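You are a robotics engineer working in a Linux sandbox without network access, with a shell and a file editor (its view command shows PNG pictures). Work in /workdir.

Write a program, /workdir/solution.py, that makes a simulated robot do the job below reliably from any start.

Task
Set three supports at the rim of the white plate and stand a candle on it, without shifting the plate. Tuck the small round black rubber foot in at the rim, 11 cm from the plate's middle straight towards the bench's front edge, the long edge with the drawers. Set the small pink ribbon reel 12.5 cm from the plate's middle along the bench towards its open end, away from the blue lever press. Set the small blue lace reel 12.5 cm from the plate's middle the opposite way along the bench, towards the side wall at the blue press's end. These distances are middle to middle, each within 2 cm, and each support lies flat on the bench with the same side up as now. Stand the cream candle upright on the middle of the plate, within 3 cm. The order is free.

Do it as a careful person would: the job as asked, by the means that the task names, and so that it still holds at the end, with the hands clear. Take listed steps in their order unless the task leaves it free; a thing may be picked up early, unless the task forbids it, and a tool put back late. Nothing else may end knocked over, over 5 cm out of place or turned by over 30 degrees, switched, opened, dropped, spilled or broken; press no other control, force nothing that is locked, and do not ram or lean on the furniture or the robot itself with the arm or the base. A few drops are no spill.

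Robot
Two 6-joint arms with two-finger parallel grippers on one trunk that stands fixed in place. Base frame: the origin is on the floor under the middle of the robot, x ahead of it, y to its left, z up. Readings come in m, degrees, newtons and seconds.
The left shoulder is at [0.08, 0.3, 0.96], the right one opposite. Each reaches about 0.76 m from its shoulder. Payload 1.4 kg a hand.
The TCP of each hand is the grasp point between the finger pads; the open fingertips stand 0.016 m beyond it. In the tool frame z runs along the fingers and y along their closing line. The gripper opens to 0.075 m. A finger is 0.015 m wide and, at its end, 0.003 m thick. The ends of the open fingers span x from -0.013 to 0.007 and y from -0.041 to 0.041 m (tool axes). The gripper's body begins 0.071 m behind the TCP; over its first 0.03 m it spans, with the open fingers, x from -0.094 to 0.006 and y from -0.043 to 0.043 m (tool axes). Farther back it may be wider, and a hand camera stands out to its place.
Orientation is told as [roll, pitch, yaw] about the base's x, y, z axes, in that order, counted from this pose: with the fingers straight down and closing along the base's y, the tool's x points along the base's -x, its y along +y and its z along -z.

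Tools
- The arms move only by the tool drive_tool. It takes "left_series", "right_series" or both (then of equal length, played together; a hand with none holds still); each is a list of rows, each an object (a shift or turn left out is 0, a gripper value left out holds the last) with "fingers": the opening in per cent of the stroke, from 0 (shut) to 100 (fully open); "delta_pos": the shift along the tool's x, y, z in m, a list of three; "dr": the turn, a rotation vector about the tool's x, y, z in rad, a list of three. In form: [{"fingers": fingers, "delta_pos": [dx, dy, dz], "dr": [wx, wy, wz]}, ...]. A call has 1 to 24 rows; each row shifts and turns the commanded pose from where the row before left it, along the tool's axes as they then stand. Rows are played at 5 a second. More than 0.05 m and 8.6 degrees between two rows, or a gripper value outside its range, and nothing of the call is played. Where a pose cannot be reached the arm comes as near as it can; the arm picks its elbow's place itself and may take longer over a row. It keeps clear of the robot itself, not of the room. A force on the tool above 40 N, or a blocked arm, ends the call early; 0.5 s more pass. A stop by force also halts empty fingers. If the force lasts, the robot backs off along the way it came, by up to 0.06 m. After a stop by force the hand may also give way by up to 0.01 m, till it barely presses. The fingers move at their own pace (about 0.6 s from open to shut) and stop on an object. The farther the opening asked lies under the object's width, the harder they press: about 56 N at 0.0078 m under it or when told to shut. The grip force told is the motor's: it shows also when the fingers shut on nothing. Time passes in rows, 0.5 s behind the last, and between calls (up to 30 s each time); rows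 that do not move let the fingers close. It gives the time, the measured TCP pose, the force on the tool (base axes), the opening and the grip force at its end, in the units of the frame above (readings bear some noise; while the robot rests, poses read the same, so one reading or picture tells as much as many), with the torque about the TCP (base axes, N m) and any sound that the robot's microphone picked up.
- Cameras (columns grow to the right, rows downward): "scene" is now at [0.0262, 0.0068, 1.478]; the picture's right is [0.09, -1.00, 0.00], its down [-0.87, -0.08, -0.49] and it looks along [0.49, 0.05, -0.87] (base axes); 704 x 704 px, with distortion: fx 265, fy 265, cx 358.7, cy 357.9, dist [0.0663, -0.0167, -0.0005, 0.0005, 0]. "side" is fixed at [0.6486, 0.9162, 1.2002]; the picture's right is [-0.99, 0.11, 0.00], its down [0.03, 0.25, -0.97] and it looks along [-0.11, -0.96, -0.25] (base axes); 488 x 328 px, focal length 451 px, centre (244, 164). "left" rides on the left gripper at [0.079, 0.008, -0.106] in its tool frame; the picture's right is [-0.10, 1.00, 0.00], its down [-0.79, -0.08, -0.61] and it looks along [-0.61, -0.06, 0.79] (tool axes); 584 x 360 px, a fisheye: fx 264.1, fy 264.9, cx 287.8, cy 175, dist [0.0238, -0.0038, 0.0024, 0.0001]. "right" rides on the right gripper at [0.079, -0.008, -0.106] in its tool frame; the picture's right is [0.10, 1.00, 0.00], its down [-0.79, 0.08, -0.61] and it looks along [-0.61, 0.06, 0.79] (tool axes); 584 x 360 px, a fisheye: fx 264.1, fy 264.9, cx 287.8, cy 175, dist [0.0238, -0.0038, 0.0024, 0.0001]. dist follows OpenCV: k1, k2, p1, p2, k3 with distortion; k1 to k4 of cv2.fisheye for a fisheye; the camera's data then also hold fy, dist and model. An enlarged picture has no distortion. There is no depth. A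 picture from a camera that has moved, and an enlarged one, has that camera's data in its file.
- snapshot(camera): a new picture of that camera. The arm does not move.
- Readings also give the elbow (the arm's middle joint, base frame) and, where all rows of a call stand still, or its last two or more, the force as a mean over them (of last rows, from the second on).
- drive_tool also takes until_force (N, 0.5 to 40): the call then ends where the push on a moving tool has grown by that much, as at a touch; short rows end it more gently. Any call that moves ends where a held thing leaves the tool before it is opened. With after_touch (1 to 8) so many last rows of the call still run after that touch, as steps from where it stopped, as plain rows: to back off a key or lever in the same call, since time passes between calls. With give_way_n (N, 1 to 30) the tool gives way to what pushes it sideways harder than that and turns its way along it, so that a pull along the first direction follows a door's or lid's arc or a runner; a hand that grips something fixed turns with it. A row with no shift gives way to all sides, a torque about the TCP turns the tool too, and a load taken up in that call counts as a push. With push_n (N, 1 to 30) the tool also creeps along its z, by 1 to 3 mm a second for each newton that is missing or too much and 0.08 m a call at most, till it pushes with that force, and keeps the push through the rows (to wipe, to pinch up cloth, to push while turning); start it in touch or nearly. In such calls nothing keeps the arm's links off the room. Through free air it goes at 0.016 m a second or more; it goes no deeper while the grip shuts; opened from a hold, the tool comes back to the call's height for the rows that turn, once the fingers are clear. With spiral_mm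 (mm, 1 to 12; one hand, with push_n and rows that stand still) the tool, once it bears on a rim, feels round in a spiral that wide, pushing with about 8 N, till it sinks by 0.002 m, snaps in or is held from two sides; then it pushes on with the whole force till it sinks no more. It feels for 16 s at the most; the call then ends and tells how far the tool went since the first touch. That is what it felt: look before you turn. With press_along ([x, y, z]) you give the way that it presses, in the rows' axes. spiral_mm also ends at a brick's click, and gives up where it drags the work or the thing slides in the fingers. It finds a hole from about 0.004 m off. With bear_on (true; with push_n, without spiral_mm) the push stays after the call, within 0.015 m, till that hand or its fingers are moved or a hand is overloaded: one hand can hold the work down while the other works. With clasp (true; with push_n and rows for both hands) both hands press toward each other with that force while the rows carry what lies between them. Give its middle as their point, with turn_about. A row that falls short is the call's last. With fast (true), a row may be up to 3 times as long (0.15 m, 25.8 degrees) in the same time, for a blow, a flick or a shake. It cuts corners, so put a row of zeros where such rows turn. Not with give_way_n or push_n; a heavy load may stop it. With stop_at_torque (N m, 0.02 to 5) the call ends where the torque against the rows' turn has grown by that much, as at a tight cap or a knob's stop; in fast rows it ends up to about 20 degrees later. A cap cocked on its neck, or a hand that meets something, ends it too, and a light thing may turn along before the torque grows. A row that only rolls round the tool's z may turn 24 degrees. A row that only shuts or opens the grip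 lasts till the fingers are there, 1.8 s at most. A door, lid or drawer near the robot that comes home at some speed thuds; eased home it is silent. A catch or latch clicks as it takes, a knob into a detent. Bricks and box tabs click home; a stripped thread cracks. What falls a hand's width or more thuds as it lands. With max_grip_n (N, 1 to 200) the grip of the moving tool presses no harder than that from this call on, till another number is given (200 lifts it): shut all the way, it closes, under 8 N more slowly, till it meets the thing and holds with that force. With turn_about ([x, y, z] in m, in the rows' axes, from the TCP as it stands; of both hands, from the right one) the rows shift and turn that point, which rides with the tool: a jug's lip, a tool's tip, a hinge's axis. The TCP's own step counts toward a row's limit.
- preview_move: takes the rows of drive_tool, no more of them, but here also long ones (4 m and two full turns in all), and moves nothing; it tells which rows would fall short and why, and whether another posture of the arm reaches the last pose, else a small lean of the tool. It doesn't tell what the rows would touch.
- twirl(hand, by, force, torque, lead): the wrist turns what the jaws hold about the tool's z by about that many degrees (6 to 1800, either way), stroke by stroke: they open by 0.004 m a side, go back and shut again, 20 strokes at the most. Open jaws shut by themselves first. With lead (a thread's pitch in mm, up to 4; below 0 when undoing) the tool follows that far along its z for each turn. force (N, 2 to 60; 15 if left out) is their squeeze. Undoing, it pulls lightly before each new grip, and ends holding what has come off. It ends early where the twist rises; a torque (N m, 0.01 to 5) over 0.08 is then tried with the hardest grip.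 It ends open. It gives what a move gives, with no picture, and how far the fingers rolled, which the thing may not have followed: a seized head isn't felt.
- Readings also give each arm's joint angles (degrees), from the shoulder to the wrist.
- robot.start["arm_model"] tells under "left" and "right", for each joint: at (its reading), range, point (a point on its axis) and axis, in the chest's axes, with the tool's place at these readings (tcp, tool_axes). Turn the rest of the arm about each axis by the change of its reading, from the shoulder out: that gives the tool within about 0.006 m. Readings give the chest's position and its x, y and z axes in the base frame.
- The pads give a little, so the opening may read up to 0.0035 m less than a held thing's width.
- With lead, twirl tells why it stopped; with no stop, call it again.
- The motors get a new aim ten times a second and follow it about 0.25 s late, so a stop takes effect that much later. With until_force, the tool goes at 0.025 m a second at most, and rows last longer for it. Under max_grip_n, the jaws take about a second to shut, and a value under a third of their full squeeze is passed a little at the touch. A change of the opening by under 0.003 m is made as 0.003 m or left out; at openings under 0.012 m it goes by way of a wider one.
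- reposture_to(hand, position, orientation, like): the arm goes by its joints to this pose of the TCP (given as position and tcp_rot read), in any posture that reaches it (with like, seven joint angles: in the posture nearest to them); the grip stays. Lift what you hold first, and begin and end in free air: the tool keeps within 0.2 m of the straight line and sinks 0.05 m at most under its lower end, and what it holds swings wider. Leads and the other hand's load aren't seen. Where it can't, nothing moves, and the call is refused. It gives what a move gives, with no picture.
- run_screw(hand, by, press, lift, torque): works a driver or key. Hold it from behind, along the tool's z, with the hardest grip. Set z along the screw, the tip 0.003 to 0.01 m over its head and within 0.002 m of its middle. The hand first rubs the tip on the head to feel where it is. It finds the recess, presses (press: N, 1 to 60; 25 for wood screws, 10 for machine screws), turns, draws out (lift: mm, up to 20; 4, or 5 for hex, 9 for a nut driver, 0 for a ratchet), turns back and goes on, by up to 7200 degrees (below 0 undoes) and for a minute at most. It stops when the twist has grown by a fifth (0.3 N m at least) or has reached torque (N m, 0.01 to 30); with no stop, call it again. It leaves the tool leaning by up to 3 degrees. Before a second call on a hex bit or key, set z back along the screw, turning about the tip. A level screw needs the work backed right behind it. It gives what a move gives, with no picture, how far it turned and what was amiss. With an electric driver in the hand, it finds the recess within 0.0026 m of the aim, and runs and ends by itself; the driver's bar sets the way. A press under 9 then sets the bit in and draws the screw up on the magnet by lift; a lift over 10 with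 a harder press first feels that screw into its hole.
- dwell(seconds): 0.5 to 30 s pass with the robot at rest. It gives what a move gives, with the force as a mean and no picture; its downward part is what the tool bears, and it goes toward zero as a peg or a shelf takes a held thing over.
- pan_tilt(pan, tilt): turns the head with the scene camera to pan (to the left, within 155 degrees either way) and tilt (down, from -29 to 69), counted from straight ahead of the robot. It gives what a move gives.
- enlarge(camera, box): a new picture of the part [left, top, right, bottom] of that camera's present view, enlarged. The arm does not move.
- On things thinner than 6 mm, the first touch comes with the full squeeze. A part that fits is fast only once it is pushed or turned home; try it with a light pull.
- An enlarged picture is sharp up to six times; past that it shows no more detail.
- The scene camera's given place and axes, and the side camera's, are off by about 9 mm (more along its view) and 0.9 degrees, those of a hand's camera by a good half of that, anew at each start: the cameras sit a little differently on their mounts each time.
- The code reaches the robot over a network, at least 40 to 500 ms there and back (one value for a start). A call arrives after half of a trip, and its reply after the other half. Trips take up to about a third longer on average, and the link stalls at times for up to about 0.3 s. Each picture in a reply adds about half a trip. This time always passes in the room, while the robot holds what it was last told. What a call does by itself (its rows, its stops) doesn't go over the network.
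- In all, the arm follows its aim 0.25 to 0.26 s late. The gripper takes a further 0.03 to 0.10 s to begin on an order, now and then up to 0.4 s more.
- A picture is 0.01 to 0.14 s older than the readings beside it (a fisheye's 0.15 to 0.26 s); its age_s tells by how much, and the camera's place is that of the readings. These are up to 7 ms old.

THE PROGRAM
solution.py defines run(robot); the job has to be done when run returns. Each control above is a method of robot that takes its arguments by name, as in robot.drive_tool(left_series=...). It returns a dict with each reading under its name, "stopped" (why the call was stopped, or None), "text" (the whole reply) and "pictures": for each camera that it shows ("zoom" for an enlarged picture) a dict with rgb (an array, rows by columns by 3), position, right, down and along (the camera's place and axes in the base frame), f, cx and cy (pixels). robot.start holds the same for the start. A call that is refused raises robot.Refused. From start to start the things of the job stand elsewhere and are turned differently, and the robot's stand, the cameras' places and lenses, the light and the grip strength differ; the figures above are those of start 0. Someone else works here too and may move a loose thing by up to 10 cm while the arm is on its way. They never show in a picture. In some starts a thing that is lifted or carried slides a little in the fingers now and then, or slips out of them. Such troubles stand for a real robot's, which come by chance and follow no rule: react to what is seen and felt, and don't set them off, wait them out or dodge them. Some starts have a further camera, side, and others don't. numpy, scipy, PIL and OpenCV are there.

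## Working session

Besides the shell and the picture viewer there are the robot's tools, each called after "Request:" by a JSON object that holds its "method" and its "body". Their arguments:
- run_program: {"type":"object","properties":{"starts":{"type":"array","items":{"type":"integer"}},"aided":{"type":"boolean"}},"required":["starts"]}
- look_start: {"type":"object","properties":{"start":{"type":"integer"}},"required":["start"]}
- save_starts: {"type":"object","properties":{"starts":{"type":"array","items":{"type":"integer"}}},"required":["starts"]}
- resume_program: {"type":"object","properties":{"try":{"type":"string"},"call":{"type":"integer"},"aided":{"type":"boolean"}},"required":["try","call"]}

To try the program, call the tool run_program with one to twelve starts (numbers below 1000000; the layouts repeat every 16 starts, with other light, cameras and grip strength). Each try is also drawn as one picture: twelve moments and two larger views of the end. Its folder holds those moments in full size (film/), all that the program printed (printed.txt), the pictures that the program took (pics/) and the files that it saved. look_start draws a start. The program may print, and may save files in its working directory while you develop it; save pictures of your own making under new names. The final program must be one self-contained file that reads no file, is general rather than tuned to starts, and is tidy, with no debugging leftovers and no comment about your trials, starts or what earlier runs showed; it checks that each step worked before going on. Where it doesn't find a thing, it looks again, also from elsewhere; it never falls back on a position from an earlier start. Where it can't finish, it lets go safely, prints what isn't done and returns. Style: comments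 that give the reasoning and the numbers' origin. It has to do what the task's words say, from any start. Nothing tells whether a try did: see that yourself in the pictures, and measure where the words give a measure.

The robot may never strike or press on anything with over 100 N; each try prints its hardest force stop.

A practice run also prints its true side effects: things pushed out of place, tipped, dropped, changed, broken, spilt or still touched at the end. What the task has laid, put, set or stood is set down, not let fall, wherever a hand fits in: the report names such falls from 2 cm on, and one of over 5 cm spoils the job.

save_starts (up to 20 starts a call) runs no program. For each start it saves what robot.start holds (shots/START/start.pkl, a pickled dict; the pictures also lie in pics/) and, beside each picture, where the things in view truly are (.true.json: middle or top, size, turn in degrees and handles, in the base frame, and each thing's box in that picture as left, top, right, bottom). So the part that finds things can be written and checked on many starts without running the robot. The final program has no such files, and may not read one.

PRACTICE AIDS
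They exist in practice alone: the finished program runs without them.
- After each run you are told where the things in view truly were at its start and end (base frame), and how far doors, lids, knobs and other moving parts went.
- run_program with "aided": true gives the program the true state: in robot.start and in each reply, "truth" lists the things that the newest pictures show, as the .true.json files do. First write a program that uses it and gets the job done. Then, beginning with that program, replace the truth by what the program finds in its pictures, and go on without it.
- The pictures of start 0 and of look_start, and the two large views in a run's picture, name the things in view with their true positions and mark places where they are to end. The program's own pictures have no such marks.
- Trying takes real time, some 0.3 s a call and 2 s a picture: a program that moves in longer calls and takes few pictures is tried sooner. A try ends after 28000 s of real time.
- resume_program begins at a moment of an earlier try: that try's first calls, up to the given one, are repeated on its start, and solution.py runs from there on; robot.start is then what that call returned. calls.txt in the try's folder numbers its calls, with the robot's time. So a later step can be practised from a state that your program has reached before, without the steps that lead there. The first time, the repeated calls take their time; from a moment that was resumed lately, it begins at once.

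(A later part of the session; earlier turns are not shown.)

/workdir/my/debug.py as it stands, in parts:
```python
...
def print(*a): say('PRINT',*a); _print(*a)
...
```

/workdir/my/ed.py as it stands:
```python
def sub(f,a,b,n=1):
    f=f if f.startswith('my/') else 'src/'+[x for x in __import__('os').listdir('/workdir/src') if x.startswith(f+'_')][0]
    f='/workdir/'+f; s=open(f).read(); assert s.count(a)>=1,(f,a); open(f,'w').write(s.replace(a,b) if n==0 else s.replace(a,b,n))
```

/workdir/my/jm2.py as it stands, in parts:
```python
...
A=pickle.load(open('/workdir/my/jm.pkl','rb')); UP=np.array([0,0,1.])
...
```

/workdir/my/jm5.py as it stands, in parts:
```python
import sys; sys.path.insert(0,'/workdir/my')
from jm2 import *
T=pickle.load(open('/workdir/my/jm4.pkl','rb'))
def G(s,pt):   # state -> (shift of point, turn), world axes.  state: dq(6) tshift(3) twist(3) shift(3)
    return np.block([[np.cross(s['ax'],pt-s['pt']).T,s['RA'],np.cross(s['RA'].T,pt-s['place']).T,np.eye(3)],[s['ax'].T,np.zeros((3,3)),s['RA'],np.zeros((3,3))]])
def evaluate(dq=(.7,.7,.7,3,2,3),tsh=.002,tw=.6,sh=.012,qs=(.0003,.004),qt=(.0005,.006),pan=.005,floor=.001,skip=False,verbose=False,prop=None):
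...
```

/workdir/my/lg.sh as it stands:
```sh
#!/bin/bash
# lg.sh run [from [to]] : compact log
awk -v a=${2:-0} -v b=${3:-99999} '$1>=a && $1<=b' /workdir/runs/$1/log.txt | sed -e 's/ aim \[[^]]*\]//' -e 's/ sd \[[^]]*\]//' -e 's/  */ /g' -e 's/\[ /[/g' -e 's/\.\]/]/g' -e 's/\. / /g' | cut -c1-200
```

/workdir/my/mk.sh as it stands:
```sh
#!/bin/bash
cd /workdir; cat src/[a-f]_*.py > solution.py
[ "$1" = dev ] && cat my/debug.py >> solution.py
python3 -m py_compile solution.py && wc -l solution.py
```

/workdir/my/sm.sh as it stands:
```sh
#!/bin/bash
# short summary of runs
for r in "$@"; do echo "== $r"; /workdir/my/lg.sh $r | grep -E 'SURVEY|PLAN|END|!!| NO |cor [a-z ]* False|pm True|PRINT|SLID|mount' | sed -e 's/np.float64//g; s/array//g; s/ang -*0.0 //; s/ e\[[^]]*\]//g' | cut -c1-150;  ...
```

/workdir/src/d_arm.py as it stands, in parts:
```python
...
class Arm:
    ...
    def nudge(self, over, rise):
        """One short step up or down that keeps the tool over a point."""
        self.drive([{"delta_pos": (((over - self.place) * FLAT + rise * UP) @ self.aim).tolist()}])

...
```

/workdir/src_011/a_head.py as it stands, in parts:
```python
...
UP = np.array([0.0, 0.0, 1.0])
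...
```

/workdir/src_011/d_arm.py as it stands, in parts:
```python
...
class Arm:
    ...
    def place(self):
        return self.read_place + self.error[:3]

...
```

Request:
{"method": "run_program", "body": {"starts": [6,9,10,11,13], "aided": true}}

```text
start 6: the program ran to its end; ended at 282 s after 272 calls; force stops 0; side effects: none; picture: runs/012_start6/film.png
truly, at the start (base frame, m): rubber foot middle [0.524, -0.375, 0.864], turned 156.0 degrees; bench front edge top [0.455, -0.432, 0.86], turned -90.0 degrees; ribbon reel middle [0.427, 0.227, 0.87], turned 46.0 degrees; bench top top [0.855, -0.432, 0.86], turned -90.0 degrees; lace reel middle [0.438, -0.333, 0.87], turned 122.0 degrees; candle middle [0.506, 0.34, 0.91], turned -120.0 degrees; plate middle [0.615, -0.054, 0.872], turned -90.0 degrees; laundry soap bar middle [0.41, -0.52, 0.877], turned -90.0 degrees; battery tester contact arm middle [0.468, -0.625, 0.956], turned to 95.0 degrees (shut 0.0, open 95.0); battery tester middle [0.453, -0.66, 0.902], turned -90.0 degrees; middle bench drawer middle [0.522, -0.432, 0.722], slid to 0.0 (shut 0.0, open 0.328); left bench drawer middle [0.522, 0.074, 0.721], slid to 0.0 (shut 0.0, open 0.328); rechargeable battery middle [0.658, -0.59, 0.871], turned -174.0 degrees; rechargeable battery middle [0.663, -0.506, 0.871], turned 17.0 degrees; rechargeable battery middle [0.676, -0.548, 0.871], turned -76.0 degrees; rolled socks middle [0.636, -0.72, 0.883]
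truly, at the end (base frame, m): rubber foot middle [0.491, -0.053, 0.864], turned 172.0 degrees; bench front edge top [0.455, -0.432, 0.86], turned -90.0 degrees; ribbon reel middle [0.615, 0.075, 0.87], turned 2.0 degrees; bench top top [0.855, -0.432, 0.86], turned -90.0 degrees; lace reel middle [0.613, -0.188, 0.87], turned -138.0 degrees; candle middle [0.619, -0.054, 0.915], turned -139.0 degrees; plate middle [0.615, -0.054, 0.872], turned -90.0 degrees; laundry soap bar middle [0.41, -0.52, 0.877], turned -90.0 degrees; battery tester contact arm middle [0.468, -0.625, 0.956], turned to 95.0 degrees (shut 0.0, open 95.0); battery tester test button middle [0.438, -0.68, 0.877], slid to -0.0 (shut 0.0, open 0.002); battery tester middle [0.453, -0.66, 0.902], turned -90.0 degrees; middle bench drawer middle [0.522, -0.432, 0.722], slid to 0.0 (shut 0.0, open 0.328); rechargeable battery middle [0.658, -0.59, 0.871], turned -174.0 degrees; rechargeable battery middle [0.663, -0.506, 0.871], turned 17.0 degrees; rolled socks middle [0.636, -0.72, 0.883]; rechargeable battery middle [0.676, -0.548, 0.871], turned -76.0 degrees
truly, parts that move: battery tester contact arm turns from 0 (shut) to 95 (open) degrees: 95 at the start, 95 to 95 on the way, 95 at the end; middle bench drawer slides from 0 (shut) to 328 (open) mm: 0 at the start, 0 to 0 on the way, 0 at the end; left bench drawer slides from 0 (shut) to 328 (open) mm: 0 at the start, 0 to 0 on the way, 0 at the end; battery tester test button slides from 0 (shut) to 2 (open) mm: -0 at the start, -0 to -0 on the way, -0 at the end; kitchen scale tare button slides from 0 (shut) to 2 (open) mm: -0 at the start, -0 to -0 on the way, -0 at the end; clothes peg jaw turns from 0 (shut) to 17 (open) degrees: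 -0 at the start, -0 to -0 on the way, -0 at the end; wind-up lantern power switch slides from 0 (shut) to 12 (open) mm: -0 at the start, -0 to -0 on the way, -0 at the end; battery charger power switch slides from 0 (shut) to 12 (open) mm: 0 at the start, 0 to 0 on the way, 0 at the end
Setback: the ribbon reel is not where it was.

start 9: the program ran to its end; ended at 291 s after 281 calls; force stops 0; side effects: none; picture: runs/012_start9/film.png
truly, at the start (base frame, m): rubber foot middle [0.529, -0.304, 0.864], turned -80.0 degrees; bench front edge top [0.455, -0.332, 0.86], turned -90.0 degrees; ribbon reel middle [0.39, 0.169, 0.87], turned 45.0 degrees; bench top top [0.855, -0.332, 0.86], turned -90.0 degrees; lace reel middle [0.448, -0.191, 0.87], turned -50.0 degrees; candle middle [0.53, 0.314, 0.91], turned 69.0 degrees; plate middle [0.598, -0.098, 0.872], turned -90.0 degrees; battery tester test button middle [0.438, -0.591, 0.877], slid to -0.0 (shut 0.0, open 0.002); battery tester middle [0.453, -0.571, 0.902], turned -90.0 degrees; laundry soap bar middle [0.41, -0.431, 0.877], turned -90.0 degrees; battery tester contact arm middle [0.468, -0.536, 0.956], turned to 95.0 degrees (shut 0.0, open 95.0); left bench drawer middle [0.522, 0.174, 0.721], slid to 0.0 (shut 0.0, open 0.328); checked tea towel middle [0.472, -0.852, 0.861], its own corners [[0.349, -0.726, 0.861], [0.345, -0.965, 0.861], [0.586, -0.972, 0.861], [0.591, -0.733, 0.861]], 100% lying open; rolled socks middle [0.636, -0.62, 0.883]; middle bench drawer middle [0.522, -0.332, 0.722], slid to 0.0 (shut 0.0, open 0.328); rechargeable battery middle [0.658, -0.49, 0.871], turned -174.0 degrees
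truly, at the end (base frame, m): rubber foot middle [0.475, -0.098, 0.864], turned -77.0 degrees; bench front edge top [0.455, -0.332, 0.86], turned -90.0 degrees; ribbon reel middle [0.595, 0.025, 0.87], turned 35.0 degrees; bench top top [0.855, -0.332, 0.86], turned -90.0 degrees; lace reel middle [0.598, -0.227, 0.87], turned -6.0 degrees; candle middle [0.598, -0.098, 0.915], turned 35.0 degrees; plate middle [0.598, -0.098, 0.872], turned -90.0 degrees; battery tester contact arm middle [0.468, -0.536, 0.956], turned to 95.0 degrees (shut 0.0, open 95.0); battery tester test button middle [0.438, -0.591, 0.877], slid to -0.0 (shut 0.0, open 0.002); battery tester middle [0.453, -0.571, 0.902], turned -90.0 degrees; laundry soap bar middle [0.41, -0.431, 0.877], turned -90.0 degrees; checked tea towel middle [0.472, -0.852, 0.861], its own corners [[0.349, -0.726, 0.861], [0.345, -0.965, 0.861], [0.586, -0.972, 0.861], [0.591, -0.733, 0.861]], 100% lying open; rolled socks middle [0.636, -0.62, 0.883]; rechargeable battery middle [0.658, -0.49, 0.871], turned -174.0 degrees
truly, parts that move: battery tester test button slides from 0 (shut) to 2 (open) mm: -0 at the start, -0 to -0 on the way, -0 at the end; battery tester contact arm turns from 0 (shut) to 95 (open) degrees: 95 at the start, 95 to 95 on the way, 95 at the end; left bench drawer slides from 0 (shut) to 328 (open) mm: 0 at the start, 0 to 0 on the way, 0 at the end; middle bench drawer slides from 0 (shut) to 328 (open) mm: 0 at the start, 0 to 0 on the way, 0 at the end; right bench drawer slides from 0 (shut) to 328 (open) mm: 0 at the start, 0 to 0 on the way, 0 at the end; kitchen scale tare button slides from 0 (shut) to 2 (open) mm: -0 at the start, -0 to -0 on the way, -0 at the end; clothes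 peg jaw turns from 0 (shut) to 17 (open) degrees: -0 at the start, -0 to -0 on the way, -0 at the end; clothes peg jaw turns from 0 (shut) to 17 (open) degrees: -0 at the start, -0 to -0 on the way, -0 at the end
Setback: stopped in row 5 (left hand): the held thing left the tool; the commanded pose is now the measured one.

start 10: the program ran to its end; ended at 269 s after 238 calls; force stops 0; side effects: none; picture: runs/012_start10/film.png
truly, at the start (base frame, m): rubber foot middle [0.549, -0.303, 0.864], turned -29.0 degrees; bench front edge top [0.505, -0.332, 0.86], turned -90.0 degrees; ribbon reel middle [0.481, 0.309, 0.87], turned -122.0 degrees; bench top top [0.905, -0.332, 0.86], turned -90.0 degrees; lace reel middle [0.606, -0.205, 0.87], turned 31.0 degrees; candle middle [0.62, 0.386, 0.91], turned 131.0 degrees; plate middle [0.648, 0.075, 0.872], turned -90.0 degrees; battery tester test button middle [0.488, -0.511, 0.877], slid to -0.0 (shut 0.0, open 0.002); battery tester middle [0.503, -0.491, 0.902], turned -90.0 degrees; battery tester contact arm middle [0.518, -0.456, 0.956], turned to 95.0 degrees (shut 0.0, open 95.0); laundry soap bar middle [0.46, -0.351, 0.877], turned -90.0 degrees; left bench drawer middle [0.572, 0.174, 0.721], slid to 0.0 (shut 0.0, open 0.328); middle bench drawer middle [0.572, -0.332, 0.722], slid to 0.0 (shut 0.0, open 0.328); rolled socks middle [0.686, -0.62, 0.883]; rechargeable battery middle [0.708, -0.49, 0.871], turned -174.0 degrees; rechargeable battery middle [0.713, -0.406, 0.871], turned 17.0 degrees
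truly, at the end (base frame, m): rubber foot middle [0.527, 0.077, 0.864], turned 14.0 degrees; bench front edge top [0.505, -0.332, 0.86], turned -90.0 degrees; ribbon reel middle [0.646, 0.208, 0.87], turned -180.0 degrees; bench top top [0.905, -0.332, 0.86], turned -90.0 degrees; lace reel middle [0.646, -0.059, 0.87], turned 66.0 degrees; candle middle [0.649, 0.076, 0.915], turned 102.0 degrees; plate middle [0.648, 0.075, 0.872], turned -90.0 degrees; battery tester test button middle [0.488, -0.511, 0.877], slid to -0.0 (shut 0.0, open 0.002); battery tester contact arm middle [0.518, -0.456, 0.956], turned to 95.0 degrees (shut 0.0, open 95.0); battery tester middle [0.503, -0.491, 0.902], turned -90.0 degrees; laundry soap bar middle [0.46, -0.351, 0.877], turned -90.0 degrees; checked tea towel middle [0.522, -0.852, 0.861], its own corners [[0.399, -0.726, 0.861], [0.395, -0.965, 0.861], [0.636, -0.972, 0.861], [0.641, -0.733, 0.861]], 100% lying open
truly, parts that move: battery tester test button slides from 0 (shut) to 2 (open) mm: -0 at the start, -0 to -0 on the way, -0 at the end; battery tester contact arm turns from 0 (shut) to 95 (open) degrees: 95 at the start, 95 to 95 on the way, 95 at the end; left bench drawer slides from 0 (shut) to 328 (open) mm: 0 at the start, 0 to 0 on the way, 0 at the end; middle bench drawer slides from 0 (shut) to 328 (open) mm: 0 at the start, 0 to 0 on the way, 0 at the end; kitchen scale tare button slides from 0 (shut) to 2 (open) mm: -0 at the start, -0 to -0 on the way, -0 at the end; clothes peg jaw turns from 0 (shut) to 17 (open) degrees: -0 at the start, -0 to -0 on the way, -0 at the end; clothes peg jaw turns from 0 (shut) to 17 (open) degrees: -0 at the start, -0 to -0 on the way, -0 at the end; clothes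 peg jaw turns from 0 (shut) to 17 (open) degrees: -0 at the start, -0 to -0 on the way, -0 at the end

start 11: the program ran to its end; ended at 249 s after 233 calls; force stops 0; side effects: none; picture: runs/012_start11/film.png
truly, at the start (base frame, m): rubber foot middle [0.491, -0.292, 0.864], turned -21.0 degrees; bench front edge top [0.405, -0.332, 0.86], turned -90.0 degrees; ribbon reel middle [0.401, 0.237, 0.87], turned -124.0 degrees; bench top top [0.805, -0.332, 0.86], turned -90.0 degrees; lace reel middle [0.528, -0.141, 0.87], turned 109.0 degrees; candle middle [0.448, 0.394, 0.91], turned -171.0 degrees; plate middle [0.575, 0.036, 0.872], turned -90.0 degrees; laundry soap bar middle [0.36, -0.36, 0.877], turned -90.0 degrees; battery tester middle [0.403, -0.5, 0.902], turned -90.0 degrees; battery tester contact arm middle [0.418, -0.465, 0.956], turned to 95.0 degrees (shut 0.0, open 95.0); left bench drawer middle [0.472, 0.174, 0.721], slid to 0.0 (shut 0.0, open 0.328); middle bench drawer middle [0.472, -0.332, 0.722], slid to 0.0 (shut 0.0, open 0.328); rechargeable battery middle [0.608, -0.49, 0.871], turned -174.0 degrees; rechargeable battery middle [0.613, -0.406, 0.871], turned 17.0 degrees; rechargeable battery middle [0.626, -0.448, 0.871], turned -76.0 degrees; rolled socks middle [0.586, -0.62, 0.883]
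truly, at the end (base frame, m): rubber foot middle [0.458, 0.034, 0.864], turned -14.0 degrees; bench front edge top [0.405, -0.332, 0.86], turned -90.0 degrees; ribbon reel middle [0.573, 0.165, 0.87], turned 148.0 degrees; bench top top [0.805, -0.332, 0.86], turned -90.0 degrees; lace reel middle [0.576, -0.094, 0.87], turned 157.0 degrees; candle middle [0.573, 0.034, 0.915], turned 144.0 degrees; plate middle [0.575, 0.036, 0.872], turned -90.0 degrees; battery tester contact arm middle [0.418, -0.465, 0.956], turned to 95.0 degrees (shut 0.0, open 95.0); battery tester test button middle [0.388, -0.52, 0.877], slid to -0.0 (shut 0.0, open 0.002); battery tester middle [0.403, -0.5, 0.902], turned -90.0 degrees; laundry soap bar middle [0.36, -0.36, 0.877], turned -90.0 degrees; rolled socks middle [0.586, -0.62, 0.883]; checked tea towel middle [0.422, -0.852, 0.861], its own corners [[0.299, -0.726, 0.861], [0.295, -0.965, 0.861], [0.536, -0.972, 0.861], [0.541, -0.733, 0.861]], 100% lying open; rechargeable battery middle [0.608, -0.49, 0.871], turned -174.0 degrees; press stud middle [0.59, -0.758, 0.866], turned -90.0 degrees; rechargeable battery middle [0.626, -0.448, 0.871], turned -76.0 degrees
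truly, parts that move: battery tester contact arm turns from 0 (shut) to 95 (open) degrees: 95 at the start, 95 to 95 on the way, 95 at the end; left bench drawer slides from 0 (shut) to 328 (open) mm: 0 at the start, 0 to 0 on the way, 0 at the end; middle bench drawer slides from 0 (shut) to 328 (open) mm: 0 at the start, 0 to 0 on the way, 0 at the end; battery tester test button slides from 0 (shut) to 2 (open) mm: -0 at the start, -0 to -0 on the way, -0 at the end; kitchen scale tare button slides from 0 (shut) to 2 (open) mm: -0 at the start, -0 to -0 on the way, -0 at the end; wind-up lantern power switch slides from 0 (shut) to 12 (open) mm: -0 at the start, -0 to -0 on the way, -0 at the end

start 13: the program ran to its end; ended at 270 s after 260 calls; force stops 0; side effects: none; picture: runs/012_start13/film.png
truly, at the start (base frame, m): rubber foot middle [0.546, -0.4, 0.864], turned 76.0 degrees; bench front edge top [0.455, -0.282, 0.86], turned -90.0 degrees; ribbon reel middle [0.466, 0.33, 0.87], turned 129.0 degrees; bench top top [0.855, -0.282, 0.86], turned -90.0 degrees; lace reel middle [0.471, -0.126, 0.87], turned -138.0 degrees; candle middle [0.552, 0.316, 0.91], turned -53.0 degrees; plate middle [0.641, -0.052, 0.872], turned -90.0 degrees; battery tester test button middle [0.438, -0.552, 0.877], slid to -0.0 (shut 0.0, open 0.002); battery tester middle [0.453, -0.532, 0.902], turned -90.0 degrees; battery tester contact arm middle [0.468, -0.497, 0.956], turned to 95.0 degrees (shut 0.0, open 95.0); laundry soap bar middle [0.41, -0.392, 0.877], turned -90.0 degrees; left bench drawer middle [0.522, 0.224, 0.721], slid to 0.0 (shut 0.0, open 0.328); checked tea towel middle [0.472, -0.802, 0.861], its own corners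 [[0.349, -0.676, 0.861], [0.345, -0.915, 0.861], [0.586, -0.922, 0.861], [0.591, -0.683, 0.861]], 100% lying open; rolled socks middle [0.636, -0.57, 0.883]; rechargeable battery middle [0.658, -0.44, 0.871], turned -174.0 degrees; middle bench drawer middle [0.522, -0.282, 0.722], slid to 0.0 (shut 0.0, open 0.328)
truly, at the end (base frame, m): rubber foot middle [0.52, -0.053, 0.864], turned 116.0 degrees; bench front edge top [0.455, -0.282, 0.86], turned -90.0 degrees; ribbon reel middle [0.639, 0.08, 0.87], turned 77.0 degrees; bench top top [0.855, -0.282, 0.86], turned -90.0 degrees; lace reel middle [0.644, -0.185, 0.87], turned -103.0 degrees; candle middle [0.644, -0.052, 0.915], turned -86.0 degrees; plate middle [0.641, -0.052, 0.872], turned -90.0 degrees; battery tester contact arm middle [0.468, -0.497, 0.956], turned to 95.0 degrees (shut 0.0, open 95.0); battery tester test button middle [0.438, -0.552, 0.877], slid to -0.0 (shut 0.0, open 0.002); battery tester middle [0.453, -0.532, 0.902], turned -90.0 degrees; laundry soap bar middle [0.41, -0.392, 0.877], turned -90.0 degrees; checked tea towel middle [0.472, -0.802, 0.861], its own corners [[0.349, -0.676, 0.861], [0.345, -0.915, 0.861], [0.586, -0.922, 0.861], [0.591, -0.683, 0.861]], 100% lying open; rolled socks middle [0.636, -0.57, 0.883]
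truly, parts that move: battery tester test button slides from 0 (shut) to 2 (open) mm: -0 at the start, -0 to -0 on the way, -0 at the end; battery tester contact arm turns from 0 (shut) to 95 (open) degrees: 95 at the start, 95 to 95 on the way, 95 at the end; left bench drawer slides from 0 (shut) to 328 (open) mm: 0 at the start, 0 to 0 on the way, 0 at the end; middle bench drawer slides from 0 (shut) to 328 (open) mm: 0 at the start, 0 to 0 on the way, 0 at the end; right bench drawer slides from 0 (shut) to 328 (open) mm: 0 at the start, 0 to 0 on the way, 0 at the end; wind-up lantern power switch slides from 0 (shut) to 12 (open) mm: -0 at the start, -0 to -0 on the way, -0 at the end; kitchen scale tare button slides from 0 (shut) to 2 (open) mm: -0 at the start, -0 to -0 on the way, -0 at the end; clothes peg jaw turns from 0 (shut) to 17 (open) degrees: -0 at the start, -0 to -0 on the way, -0 at the end
Setback: the ribbon reel is not where it was.
```

```bash
cd /workdir && for r in $(ls runs | grep -E '^(009|010|011|012)'); do echo -n "$r "; grep SURVEY runs/$r/log.txt | tail -1 | sed -e 's/.*ang//; s/  */ /g; s/\[ /[/g; s/\.\]/]/g; s/\. / /g'; done; my/sm.sh 012_start6 012_start9 012_start13 | grep -vE 'SURVEY|mount'
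```

```text
009_start12  -0.0 cand [-1 -3] e[1.1 -0.9] ribb [4 8] e[3.1 -0.1] lace [6 -9] e[1.4 -0.8] rubb [-7 1] e[2.2 -1.2]
009_start14  -0.5 cand [-128 444] e[7.2 3.7] ribb [-184 146] e[5.6 3.6] lace [-165 -193] e[-0.8 0.4] rubb [11 -346] e[-1.7 0.1]
009_start15  -0.0 cand [-2 2] e[1.2 -0.4] ribb [-4 9] e[0.8 -0 ] lace [-5 -7] e[2.8 -1.2] rubb [-4 2] e[1.8 -0.7]
009_start2  -0.0 cand [1 -1] e[1.5 -0.5] ribb [6 10] e[3.6 0.9] lace [1 -12] e[0.6 -0.7] rubb [-5 -0] e[2.4 -0.1]
010_start0  -0.0 cand [1 0] e[0.6 0.1] ribb [-7 5] e[1.9 0.4] lace [-5 -10] e[1.7 -0.6] rubb [-12 1] e[1.2 -0.9]
010_start14  -0.5 cand [-4 0] e[1 -0.7] ribb [-3 7] e[4.1 1.1] lace [1 -8] e[0.5 -0.3] rubb [-8 -1] e[2.7 1.1]
010_start4  -0.0 cand [-0 0] e[-0 0.1] ribb [0 5] e[1.4 0.8] lace [3 -5] e[1.6 -0.7] rubb [-12 -1] e[0.5 -0.7]
010_start5  -0.5 cand [2 -0] e[0.8 -0.1] ribb [0 8] e[2.5 0.3] lace [1 -6] e[1.3 -0.7] rubb [-6 1] e[1.6 0.1]
011_start6  0.5 cand [1 -3] e[0.9 0.3] ribb [-227 76] e[-0 0.4] lace [-172 -158] e[5.8 -4.3] rubb [26 -325] e[7.1 -5 ]
011_start7  0.5 cand [6 3] e[1 -0.8] ribb [5 5] e[1.7 -0.5] lace [0 -2] e[1.5 -0.6] rubb [-7 2] e[1.1 -1.5]
011_start8  -0.5 cand [-6 1] e[0.8 0 ] ribb [5 8] e[4.2 0.7] lace [6 -8] e[0.3 0.5] rubb [-6 -0] e[1.6 0.8]
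011_start9  0.5 cand [2 -2] e[1.1 -1 ] ribb [-1 3] e[1 0.3] lace [-13 4] e[3.3 -1.3] rubb [-6 13] e[2.4 -1.6]
012_start10  -0.0 cand [3 1] e[1.7 -0.1] ribb [0 9] e[2.4 1.1] lace [1 -9] e[3 -0.2] rubb [-8 3] e[3.5 0.5]
012_start11  -0.0 cand [-1 -2] e[1.2 0.1] ribb [1 5] e[3.4 0.9] lace [2 -5] e[0.5 -0.2] rubb [-6 -2] e[0.9 0.2]
012_start13  0.5 cand [3 -1] e[0.4 -0.7] ribb [-1 7] e[0.3 -0.2] lace [5 -9] e[3.3 -1.1] rubb [-10 -1] e[0.9 -0.6]
012_start6  0.5 cand [5 -1] e[0.5 -0.5] ribb [0 5] e[-0.8 0.6] lace [1 -10] e[4.2 -1.2] rubb [-12 2] e[1.5 0 ]
012_start9  0.5 cand [1 -0] e[0.8 -0.4] ribb [-1 -2] e[0.5 -0.3] lace [2 -5] e[2.8 -0.6] rubb [-11 -1] e[2 -1.5]
== 012_start6
 46.8 PLAN candle 0.8 left ('pick 0.3', ([-21., 59]), 0.075) ('end 0.0', (-34.0)) 0.1s
 103.4 PLAN ribbon reel 5.8 left ('pick 0.7', ([-38., 47]), 0.059) ('end 4.7', (-64.0)) 0.3s
 116.5 #111 see ribbon reel NO score -1.00
 116.5 PRINT Setback: the ribbon reel is not where it was.
 126.5 PLAN ribbon reel 5.9 left ('pick 0.3', ([-19., 47]), 0.059) ('end 5.2', (-64.0)) 0.3s
 172.6 PLAN lace reel 6.0 right ('pick 0.7', ([-32., 47]), 0.059) ('end 4.9', (66.0)) 0.3s
 226.3 PLAN rubber foot 8.3 right ('pick 0.0', ([-12., 41]), 0.049) ('end 8.2', (4.0)) 0.3s
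 281.4 END calls 272 real 669
== 012_start9
 46.0 PLAN candle 0.6 left ('pick 0.1', ([-7., 59]), 0.075) ('end 0.0', (-37.0)) 0.1s
 75.7 !! 67 drive_tool stopped in row 5 (left hand): the held thing left the tool; the commanded pose is now the measured one []
 75.7 PRINT Setback: stopped in row 5 (left hand): the held thing left the tool; the commanded pose is now the measured one.
 85.2 PLAN candle 0.5 left ('pick 0.0', ([-7., 59]), 0.075) ('end 0.0', (-37.0)) 0.2s
 144.1 PLAN ribbon reel 4.9 left ('pick 0.7', ([-55., 44]), 0.059) ('end 4.0', (-67.0)) 0.3s
 192.7 PLAN lace reel 5.8 right ('pick 0.0', ([15., 44]), 0.059) ('end 5.6', (63.0)) 0.3s
 241.4 PLAN rubber foot 7.2 right ('pick 0.0', ([-1., 41]), 0.049) ('end 7.1', (1.0)) 0.3s
 290.0 END calls 281 real 657
== 012_start13
 45.5 PLAN candle 1.0 left ('pick 0.0', ([2., 65]), 0.075) ('end 0.0', (-31.0)) 0.1s
 98.2 PLAN ribbon reel 7.9 left ('pick 0.5', ([-12., 47]), 0.059) ('end 7.1', (-53.0)) 0.2s
 112.3 #106 see ribbon reel NO score -1.00
 112.3 PRINT Setback: the ribbon reel is not where it was.
 121.4 PLAN ribbon reel 8.4 left ('pick 0.8', ([-7., 47]), 0.059) ('end 7.2', (-53.0)) 0.2s
 171.6 PLAN lace reel 6.7 right ('pick 0.3', ([23., 47]), 0.059) ('end 6.0', (59.0)) 0.4s
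 217.6 PLAN rubber foot 8.5 right ('pick 0.3', ([-36., 41]), 0.049) ('end 8.1', (4.0)) 0.3s
 269.8 END calls 260 real 589
```

```bash
cd /workdir && for r in 012_start6 012_start9 012_start10 012_start11 012_start13 011_start7 011_start8; do echo == $r; my/lg.sh $r | awk '/DOWN/{printf "\nDOWN "} /ROUTE/{printf " ROUTE "} /nudge/{printf "%s:%s%s%s%s ",$5,$7,$9,","$10,","$11}' | sed 's/\[/(/g; s/\]/)/g' | cut -c1-330; echo; done
```

```text
== 012_start6
6:0.5(-0.6,-0.3,0.5) 6:0.6(-3.8,-0.9,1.1) 6:5.1(-1.5,-0.4,6.2) 6:5.6(0.7,0.6,11.7)  ROUTE 
DOWN -2:-0.1(-0.1,-0.3,4.7) -2:-0.2(0.2,-0.3,4.5) -2:0.5(1.8,-1,5 -2:-0.3(1.7,-1.3,4.8) 3:0.2(-0.1,0.1,0.2) 6:1.1(-0.7,-0.7,1.1) 6:6.9(0.3,-1.5,8 6:-0.8(-2.4,-0.1,-0.8) 6:6.0(0.7,-0.4,5.2) 6:0.4(-0.6,-0.4,0.4) 6:3.2(-1.3,0.6,3.5) 6:5.5(0.9,-0.2,9  ROUTE 
DOWN -2:0.4(-0.9,-0.3,5.4) -2:-1.1(-0.6,-0.1,4.3) -2:-2.0(-0.3,0.3,2.3) -2:-0.3(1.9,-0.6,2 -2:-0.5(2.4,-0.8,1.5) -2:0.2(2.2,-0.7,1.8) 3:-0.1(-0.1,-0.3,-0.1) 6:-2.3(-4.3,0.7,-2.3) 6:12.6(-0.7,0.4,10.4) 6:0.5(-0.9,-0.1,0.5) 6:4.5(-0.7,-0.1,5 6:6.0(0.1,0.3,11  ROUTE 
DOWN -2:0.9(-0,0.4,5 -2:-0.3(0.2,-0.1,4.7) -2:0.6(1,0.6,5.2) 3:-0.4(-0.3,-0.6,-0.4) 6:2.2(-1.3,-0.1,2.2) 6:8.7(1.1,-0.3,10.9) 6:0.1(-1.6,0.9,0.1) 6:4.6(-0.1,0,4.7) 6:1.6(-0.9,0.3,6.3) 6:6.4(0.3,-1,12.7)  ROUTE 
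DOWN -2:0.6(1.7,1.4,9.6) -2:-2.0(0.7,0.7,7.6) -2:-2.7(0.2,-0.5,4.9) -2:-0.7(-0.1,-0.2,4.2) -2:-1.4(0.2,-0.5,2.8) -2:-1.1(0.5,0.2,1.7) -2:-0.3(0.5,0.9,1.3) -2:-0.3(0.8,0.8,1 -2:-0.1(1,0.5,0.9) 3:0.3(0.2,-0.3,0.3) 6:0.3(0,-0.1,0.3) 6:0.4(-1.8,-1.6,0.7) 6:6.8(0.5,-0.4,7.5) 

== 012_start9
6:0.6(-0.3,0.3,0.6) 6:0.7(-1.6,-1.3,1.3) 6:0.7(-2.9,-0.2,2 6:1.7(-3.9,0.1,3.7) 6:7.3(0,0.6,11.1)  ROUTE 6:-0.9(-1.7,-0.3,-0.9) 6:6.9(1.3,-0.1,6 6:0.7(-0.5,-0.2,0.7) 6:0.9(-1.1,-0.3,1.6) 6:0.3(-3.2,0.7,1.9) 6:1.8(-4.4,0.1,3.6) 6:9.0(0.7,0.1,12.6)  ROUTE 
DOWN -2:-0.4(1,-1.7,5.1) -2:-0.2(0.6,-1.3,4.9) -2:-0.4(0.6,-0.9,4.5) -2:0.3(-0.1,-0.7,4.8) -2:-0.2(0.4,0.1,4.6) 3:0.5(0.1,0.3,0.5) 6:0.6(-1.4,-0.6,0.6) 6:9.3(0,-0.5,9.9) 6:0.7(-2,1.2,0.7) 6:5.8(-1.4,0,6.5) 6:4.9(0.6,0.6,11.4)  ROUTE 
DOWN -2:-0.2(-0.5,-0.7,4.9) -2:-0.2(0.3,-0.2,4.7) -2:-1.6(0.3,-0.9,3.1) -2:-0.4(0.9,-0.6,2.7) -2:0.1(1.4,0.1,2.8) -2:0.1(0.6,-1.4,2.9) 3:-0.2(0.1,1,-0.2) 6:0.4(-2.7,0.7,0.4) 6:9.9(-1.5,0.5,10.4) 6:-0.0(-1.5,-0.6,-0 6:3.8(-1.7,-0.4,3.8) 6:6.0(-0.3,0.1,9.8)  ROUTE 
DOWN -2:0.1(1,-0.2,6.3) -2:-1.4(1.2,0.6,5 -2:-3.8(0.2,1.1,1.1) -2:-0.1(0.2,0.7,1 -2:0.1(0.1,0.3,1.2) -2:-0.3(0.4,0.1,0.9) 3:0.3(-0.1,0.6,0.3) 6:-1.0(-3.3,-0.1,-1 6:10.3(1.6,-0.4,9.3) 6:0.2(-0.8,-0.4,0.2) 6:3.1(0.1,1,3.3) 6:2.7(-0.5,0.1,6 6:7.9(-0.3,-0.2,13.9)  ROUTE 
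DOWN -2:-0.5(1.1,0.6,6.5) -2:0.4(2.2,1.3,6.9) -2:-2.7(1.5,0.5,4.2) -2:-3.5(-0.4,-0.5,0.7) -2:-0.1(-0.4,-0.3,0.6) -2:0.2(0.7,0.8,0.8) 3:0.0(0,-0.1,0 6:-0.9(-1.7,-1.8,-0.9) 6:4.8(0,-1.2,3.9) 6:3.1(-1.1,0,7 

== 012_start10
6:0.3(-0.1,0.2,0.3) 6:0.7(-2.4,-0.2,1 6:2.8(-5.1,-0.5,3.8) 6:14.1(1,0.3,17.9)  ROUTE 
DOWN -2:-0.1(-0,-0.5,3 -2:-0.1(0.4,-0.3,2.9) -2:-0.5(1.5,-0.9,2.4) -2:-0.1(2,-1.1,2.3) 3:0.0(-0,0.4,0 6:7.6(0.8,-0.5,7.6) 6:0.2(-0.6,-0,0.2) 6:1.5(-4.1,0.3,1.7) 6:7.3(1,-0.2,9  ROUTE 
DOWN -2:-1.6(0.1,-0.1,5.4) -2:-1.5(-0,-0.3,3.9) -2:-1.2(0.3,-0.3,2.7) -2:-0.4(0.3,0.1,2.3) -2:-0.0(0.6,-0.3,2.3) -2:-0.3(0.3,0.2,2 -2:0.0(0.4,0.2,2 3:0.1(-0,0,0.1) 6:0.2(-1.3,-0.6,0.2) 6:10.8(1.1,-0.2,11 6:1.9(0.2,-0.4,1.9) 6:0.8(-1,0.4,2.8) 6:3.4(-0.5,-0.4,6.2) 6:3.4(-0.3,-0,9.6)  ROUTE 
DOWN -2:-4.3(-0.7,0.1,1.9) -2:-0.4(-0.6,0.3,1.5) -2:-0.0(0.2,-0.5,1.5) -2:-0.1(1.5,0.3,1.3) 3:-0.1(-0.3,0.6,-0.1) 6:-0.9(-1.9,-0.8,-0.9) 6:13.9(2.2,-0.3,13.1) 6:0.1(-0.8,-0.2,0.1) 6:2.7(-1.5,0.5,2.8) 6:5.1(-0,0.1,7.9) 6:4.3(-0,-0.6,12.3)  ROUTE 
DOWN -2:-4.2(0.1,0.2,2.7) -2:-0.4(0.3,0.1,2.3) -2:0.3(0.5,-0.3,2.6) -2:-0.6(0,0.7,1.9) -2:0.1(0.2,0.4,2 3:0.0(-0.2,0.2,0 6:0.1(-1.1,-0.8,0.1) 6:7.0(-1.2,-2.1,7.1) 

== 012_start11
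6:0.2(-0.5,-0.1,0.2) 6:0.9(-4.5,-0.9,1.1) 6:7.6(-2.3,-0.4,8.7)  ROUTE 
DOWN -2:5.3(1,-1.1,11.4) -2:-4.8(0.2,-0.2,6.6) -2:-3.9(-0.4,0.5,2.7) -2:-0.3(0,0.1,2.4) -2:-0.3(0.7,-0.3,2.1) -2:-0.0(1.7,-1.1,2 -2:0.6(0.9,-0.4,2.6) 3:-0.1(-0.1,-0,-0.1) 6:5.9(0.8,-0.9,5.9) 6:0.6(-1.7,0.8,0.6) 6:4.3(-1.4,0.2,4.8) 6:5.7(0,0.3,10.6)  ROUTE 
DOWN -2:0.2(-1,-0.6,4.7) -2:2.1(0.6,-0.4,6.8) -2:0.2(1.6,-0.3,7 3:-0.4(-0.6,-0.1,-0.4) 6:2.4(-1.5,0.1,2.4) 6:8.9(1.9,-0.4,11.3) 6:0.5(-0.2,-0.1,0.5) 6:0.5(-2.2,0.2,1.1) 6:4.8(-0.7,0.1,5.9) 6:4.0(-0.7,-0.4,9.9)  ROUTE 
DOWN -2:-4.8(-1,-0.4,2.1) -2:-0.6(-0.9,0.6,1.5) -2:-0.4(-0.8,-0.2,1.1) -2:-0.0(-0.5,-0,1 -2:-0.5(0.6,0.3,0.5) 3:0.3(0,0.3,0.3) 6:6.0(2.2,0.5,6 6:3.5(2.1,0.2,3.5) 6:2.0(-1.2,-0,5.5) 6:6.3(0.7,0.4,11.8)  ROUTE 
DOWN -2:0.5(2.3,1.3,9.3) -2:-2.6(1.5,0.9,6.7) -2:-4.4(-0.7,-0.9,2.4) -2:0.1(-0.5,-0.2,2.4) -2:0.1(0.4,0.4,2.6) -2:-1.3(0.5,1.3,1.3) -2:0.1(1,0.9,1.4) 3:0.2(-0.2,0.1,0.2) 6:0.1(-0.7,-0.4,0.1) 6:1.6(-2.4,-1.8,1.7) 6:8.3(0.5,0.2,10 

== 012_start13
6:0.5(0,-0.4,0.5) 6:0.4(0.1,0.5,0.9) 6:0.7(-2.7,0.5,1.5) 6:0.5(-3.3,0.2,2 6:4.7(-0.9,-0.3,6.7) 6:4.3(0.1,-0.5,11  ROUTE 
DOWN -2:-0.9(0.2,-0.5,7.3) -2:-1.2(0.3,-1,6.1) -2:0.1(2,-1.1,6.3) -2:-0.4(2.9,-1.7,5.9) -2:0.7(2,-1.3,6.6) -2:0.5(0.8,-1.6,7.1) -2:-0.6(0.6,-0.1,6.5) 3:-0.2(0.1,0.3,-0.2) 6:-4.6(-2.4,2.2,-4.6) 6:12.2(0.2,-0.1,7.6) 6:1.3(-0.5,-0.4,1.3) 6:6.3(0.7,0.1,7.6) 6:2.7(-1.6,-1.2,2.7) 6:6.7(0.8,0.8,9.4)  ROUTE 
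DOWN -2:0.5(-0.7,0.5,4.3) -2:-0.3(-0.3,0,4 -2:0.2(-0,0,4.2) -2:-0.1(0.6,-0.6,4.1) 3:-0.4(0.1,0.2,-0.4) 6:3.2(-0.2,0.8,3.2) 6:6.7(0.5,-0.2,9.9) 6:0.7(-0.3,-0.2,0.7) 6:1.4(-1.7,-0.9,2.1) 6:6.5(0.8,-0.1,8.6)  ROUTE 
DOWN -2:-0.4(-1.2,0.5,5.1) -2:1.2(0.2,-0.6,6.3) -2:0.7(0.3,0.5,7 -2:0.6(3.3,0.1,7.6) 3:0.1(-0,-0.1,0.1) 6:0.0(-2.5,-0.5,0 6:16.1(2.6,0.1,16.1) 6:3.1(0.9,0.4,3.1) 6:1.8(0.5,0.6,4.9) 6:1.6(-1.6,-0.1,6.6) 6:6.2(0.1,-0.9,12.7)  ROUTE 
DOWN -2:-1.2(1.2,1.1,6.7) -2:-1.1(2.9,1.3,5.6) -2:-3.5(1.3,0.5,2.1) -2:-0.1(1.3,0.6,2 -2:-0.3(1.3,0.5,1.7) -2:0.1(1,0.5,1.8) 3:0.3(-0.1,0.1,0.3) 6:0.6(-0.5,-0,0.6) 6:0.4(-2.4,-2,1 6:6.6(-2,-1.7,7.6) 

== 011_start7
6:0.4(-0.3,-0.2,0.4) 6:0.5(-1.1,-1.8,0.9) 6:0.7(-1,-1.7,1.6) 6:6.0(0,0,7.6) 6:2.1(-0.9,-0.7,9.7)  ROUTE  ROUTE  ROUTE  ROUTE  ROUTE 
DOWN -2:-0.1(-0.4,-0.1,6.1) -2:-0.1(0.9,-0.6,6 -2:0.0(1.3,0.6,6 -2:0.3(1.9,0.1,6.3) -2:-0.6(2.3,1,5.7) 3:0.1(0,0.1,0.1) 6:-0.2(-1.1,0.4,-0.2) 6:7.9(0.8,0.4,7.7) 6:2.9(0.9,-0.4,2.9) 6:4.5(-0.2,0.6,7.4) 6:0.7(-1.7,2.5,0.7) 6:4.7(-1.1,2.4,5.4) 6:5.9(0.7,-0.1,11.3)  ROUTE 
DOWN -2:-0.4(0.2,-0.7,5.1) -2:0.2(0.1,-0.7,5.3) -2:0.0(0.4,-0.3,5.3) -2:-0.3(0.4,-0.9,5 -2:0.0(0.3,-0.8,5 3:-0.2(-0.3,-0.2,-0.2) 6:-1.5(-3.8,2.6,-1.5) 6:9.1(0.4,-0.4,7.6) 6:0.9(-1.7,0.2,0.9) 6:2.1(-3.1,0.6,3 6:6.5(1.3,-0.2,9.5)  ROUTE 
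DOWN -2:-3.5(-0,0.5,5.2) -2:-1.0(0.1,0.2,4.2) -2:-1.5(-0,0.6,2.7) -2:-0.1(-0.3,0.1,2.6) -2:0.1(0.8,-0.2,2.7) -2:-0.2(0.9,-0,2.5) 3:0.0(0,0.4,0 6:0.3(-0.2,0.4,0.3) 6:3.6(-2.5,0.2,3.9) 6:8.6(0.3,0.4,12.5) 6:0.3(-1.5,0.7,0.3) 6:3.0(-2.3,1,3.3) 6:5.7(0.4,-0.1,9  ROUTE 
DOWN -2:1.4(3.9,0.7,9.8) -2:-4.6(0.4,-0.3,5.2) -2:-1.4(-0.7,-0.1,3.8) -2:1.0(1.2,0.4,4.8) -2:-1.9(0.2,0.2,2.9) -2:-0.1(0.6,0.8,2.8) -2:0.1(1.1,-0.2,2.9) 3:0.2(0.1,-0.2,0.2) 6:0.4(-0.3,0.2,0.4) 6:0.6(-5,-0.4,1 6:7.8(0,1.2,8.8) 

== 011_start8
6:0.4(-2.5,-0.2,0.4) 6:0.7(-2.3,-0.3,1.1) 6:0.9(-2.5,-0.2,2 6:4.5(0.2,-0.5,6.5) 6:6.9(-0.5,-0.3,13.4)  ROUTE 
DOWN -2:-3.7(-0.6,-1.1,2.4) -2:-0.6(-0.1,-0.1,1.8) -2:-0.3(-0,-0.6,1.5) -2:-3.3(-0.6,0.3,-1.8) -2:-0.5(-0.3,0.3,-2.3) -2:0.0(-0.3,-0.7,-2.3) 3:0.1(0.3,0.5,0.1) 6:3.5(1,-1.7,3.5) 6:1.3(1.9,-0.3,4.8) 6:5.3(1.2,0.4,10.1) 6:0.1(0,0,0.1) 6:0.7(-2.7,0.8,0.8) 6:6.6(0.5,-0.5,7.4) 6:4.0(0.1,0.6,11.4)  ROUTE 
DOWN -2:-3.8(-0.5,-0.7,5.1) -2:-0.7(-0.5,-0.5,4.4) -2:-1.5(-0.2,-0.4,2.9) -2:0.0(0.2,-0.2,2.9) -2:-0.2(0.7,-0.4,2.7) -2:0.1(2.1,-0.6,2.8) -2:-0.5(3.1,-1.1,2.3) 3:-0.3(0.4,-0.1,-0.3) 6:0.3(-0.5,-0.1,0.3) 6:1.2(-4.5,1.5,1.5) 6:13.9(1.6,-0.4,15.4) 6:0.7(-0.8,-0.8,0.7) 6:3.6(-0.2,-0.2,4.3) 6:6.8(-0.5,0.1,11.1)  ROUTE 
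DOWN -2:0.0(0.7,0.1,7.8) -2:0.1(2.7,0.7,7.9) -2:0.3(2.2,0.4,8.2) -2:-0.2(2.2,0.2,8 -2:0.1(1.8,-0.1,8.1) -2:-0.1(1.2,0,8 3:0.1(-0.1,0.1,0.1) 6:-9.5(-9.2,-0.6,-9.5) 6:13.3(-3.6,0,3.8) 6:4.3(-0.4,0,8.1) 6:0.2(-3.8,0.8,0.2) 6:4.2(-4.2,2.3,4.4) 6:11.2(1,2.4,15.6)  ROUTE 
DOWN -2:-0.2(2.3,1.4,8.5) -2:-1.9(1.8,0.8,6.6) -2:0.0(1.7,0.8,6.6) -2:0.0(1.4,0.8,6.6) -2:0.0(1.3,0.6,6.6) -2:-0.3(1,0.8,6.3) -2:0.0(1,0.7,6.3) 3:0.1(-0.2,0.2,0.1) 6:0.3(-0.3,-0.1,0.3) 6:0.1(-2,-1.6,0.4) 6:1.2(-6.7,-4.7,1.6) 6:22.0(3.8,1.6,23.6) 
```

```bash
cd /workdir && python3 my/jm.py $(ls runs | grep -E '^012') 2>&1 | grep -v Warn | tr '\n' ' '; python3 my/jm4.py $(ls runs | grep -E '^012') 2>&1 | grep -v Warn; echo; cat > my/jm7.py <<'E'
import sys; sys.path.insert(0,'/workdir/my')
from jm5 import *
# common bias per kind of thing (along the view, level; and up), fitted over all runs, against truth and against the map
N=['plate','candle','ribbon reel','lace reel','rubber foot']
for key in('true','map'):
    I=np.zeros((10,10)); b=np.zeros(10)
    for run,R in T.items():
        for side,S in A[run].items():
            if len(S)<7: continue
            H=[];B=[];y=[];W=[]
            for s in S:
                base=s['base']+s['RA']@R['mount'][side]; h=G(s,base)[:5]; d=(base-s['cam'])*[1,1,0]; d/=np.linalg.norm(d)
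                k=N.index(s['name']); Bm=np.zeros((5,10)); Bm[:3,2*k]=d; Bm[2,2*k+1]=1
                C=s['cov'][:5,:5]+np.diag([.0015]*3+[.0006/{'plate':.105,'candle':.024}.get(s['name'],.014)]*2)**2; L=np.linalg.inv(np.linalg.cholesky(C))
                H.append(L@h);B.append(L@Bm);y.append(L@np.r_[s[key]-base,np.cross(s['axis'],UP)[:2]])
            H,B,y=map(np.concatenate,(H,B,y)); sd=np.r_[np.radians([1,1,1,3,3,3]),[.001]*3,[.01]*3,[.014]*3]
            Wm=np.linalg.inv(np.eye(len(y))+H@np.diag(sd**2)@H.T); I+=B.T@Wm@B; b+=B.T@Wm@y
    x=np.linalg.solve(I+np.eye(10)/.005**2,b); print(key,dict(zip(N,(x.reshape(5,2)*1000).round(1).tolist())),np.sqrt(np.diag(np.linalg.inv(I+np.eye(10)/.005**2)))*1000)
import io,contextlib
f=io.StringIO()
with contextlib.redirect_stdout(f): evaluate(tsh=0,tw=0,prop=(.03,.3,.4),dq=(1,1,1,3,3,3),sh=.014,floor=.0007,verbose=True)
for n in N[1:]:
    E=np.array([l.split('[')[1].strip(']').split() for l in f.getvalue().split('\n') if n in l],float); E=E[abs(E[:,2])<10]; print(n,E.mean(0),E.std(0),len(E))
E
python3 my/jm7.py
```

```text
012_start10 [9, 9] 012_start11 [9, 9] 012_start13 [11, 9] 012_start6 [11, 9] 012_start9 [13, 9] 012_start10 4; 012_start11 4; 012_start13 4; 012_start6 4; 012_start9 5; 

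true {'plate': [-3.6, 2.8], 'candle': [-2.8, 1.2], 'ribbon reel': [-2.0, 1.1], 'lace reel': [-1.9, 1.4], 'rubber foot': [-0.5, 1.2]} [0.3 1.7 0.6 1.7 0.6 1.7 0.6 1.7 0.7 1.7]
map {'plate': [-3.7, 2.5], 'candle': [-3.1, 0.7], 'ribbon reel': [-1.4, 0.6], 'lace reel': [-1.5, 1.3], 'rubber foot': [-0.1, 1.6]} [0.3 1.7 0.6 1.7 0.6 1.7 0.6 1.7 0.7 1.7]
candle [-1.6  1.4 -3.9] [2.  1.5 2.6] 16
ribbon reel [-2.5 -0.3 -2.9] [2.2 2.3 1.7] 16
lace reel [-1.2 -0.6 -1.8] [1.4 2.  2.7] 16
rubber foot [-1.5 -0.  -2.3] [1.4 2.2 1.3] 16
```

```bash
cd /workdir && my/lg.sh 012_start9 66 86 | cut -c1-160; PYTHONPATH=my python3 - <<'E'
from ed import sub
sub('d','''            pushed = max(pushed + 0.002 - 2 * (before - self.place[2]), 0)
            if pushed > 0.003 + max(self.place[2] - place[2], 0):
                break
        self.nudge(self.place, 0.003)       # take the push off again
''','''            pushed = max(pushed + 0.002 - 2 * max(before - self.place[2], 0), 0)
            if pushed > 0.005 + 2 * max(self.place[2] - place[2] - 0.002, 0):
                break
        self.nudge(self.place, pushed / 2)      # take the push, some 0.4 N a mm, off again
''')
E
my/mk.sh dev
```

```text
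 68.1 #59 mv nudge 6 dz 0.6 off [-0.3 0.3 0.6] Fz -3.0 w 46.2
 69.1 #60 mv nudge 6 dz 0.7 off [-1.6 -1.3 1.3] Fz -3.7 w 46.2
 69.9 #61 mv nudge 6 dz 0.7 off [-2.9 -0.2 2 ] Fz -4.2 w 46.2
 70.7 #62 mv nudge 6 dz 1.7 off [-3.9 0.1 3.7] Fz -5.7 w 46.2
 71.4 #63 mv nudge 6 dz 7.3 off [0 0.6 11.1] Fz -4.5 w 46.2
 71.4 ROUTE hold [62.4 0 40.6] end [0 0 0] [-37 59] h 0.040 len 0.42/0.42 7
 72.5 #64 mv l [516 312 974] [-6 59] err [2.8 -0.7 -0.5] [-0.2 0 -0.2] F [5.3, 0.5, -3.0] w 46.2 st 0.0
 72.5 #65 insp seen 0.68 agree 0.99 d [-0.2 0.8 0.2] [-0.1 -0.1 0.2] 
 72.5 #66 pm False 1.00
 75.7 !! 67 drive_tool stopped in row 5 (left hand): the held thing left the tool; the commanded pose is now the measured one []
 75.7 PRINT Setback: stopped in row 5 (left hand): the held thing left the tool; the commanded pose is now the measured one.
 75.7 CLEAR
 77.8 #69 mv nudge 6 dz -0.9 off [-1.7 -0.3 -0.9] Fz -3.5 w 30.4
 78.6 #70 mv nudge 6 dz 6.9 off [1.3 -0.1 6 ] Fz -2.1 w 30.4
 80.2 #71 mv l [481 256 1023] [-11 61] err [4.9 -0.6 7.6] [0.1 -1 0.3] F [3.8, -0.9, 1.1] w 30.4 st 0.0
 81.0 #72 mv l [486 256 1038] [-11 62] err [-4.6 0.3 -10.3] [0.1 1.4 -0.4] F [-0.8, 0.2, -4.1] w 30.4 st 0.0
 84.0 #73 mv l [270 580 1040] [50 20] err [-0 -4.5 9.2] [0.8 -1.1 0 ] F [-3.1, -6.6, -5.1] w 30.4 st 0.0
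 85.2 #78 SURVEY [594 -102] ang 0.5 cand [-61 346] e[-0.8 0.4] ribb [-207 141] e[-0.1 -0.7] lace [-148 29] e[3.5 -2.7] rubb [45 -207] e[4.2 -2.1]
 85.2 PLAN candle 0.5 left ('pick 0.0', array([-7., 59]), 0.075) ('end 0.0', np.float64(-37.0)) 0.2s
1242 solution.py
```

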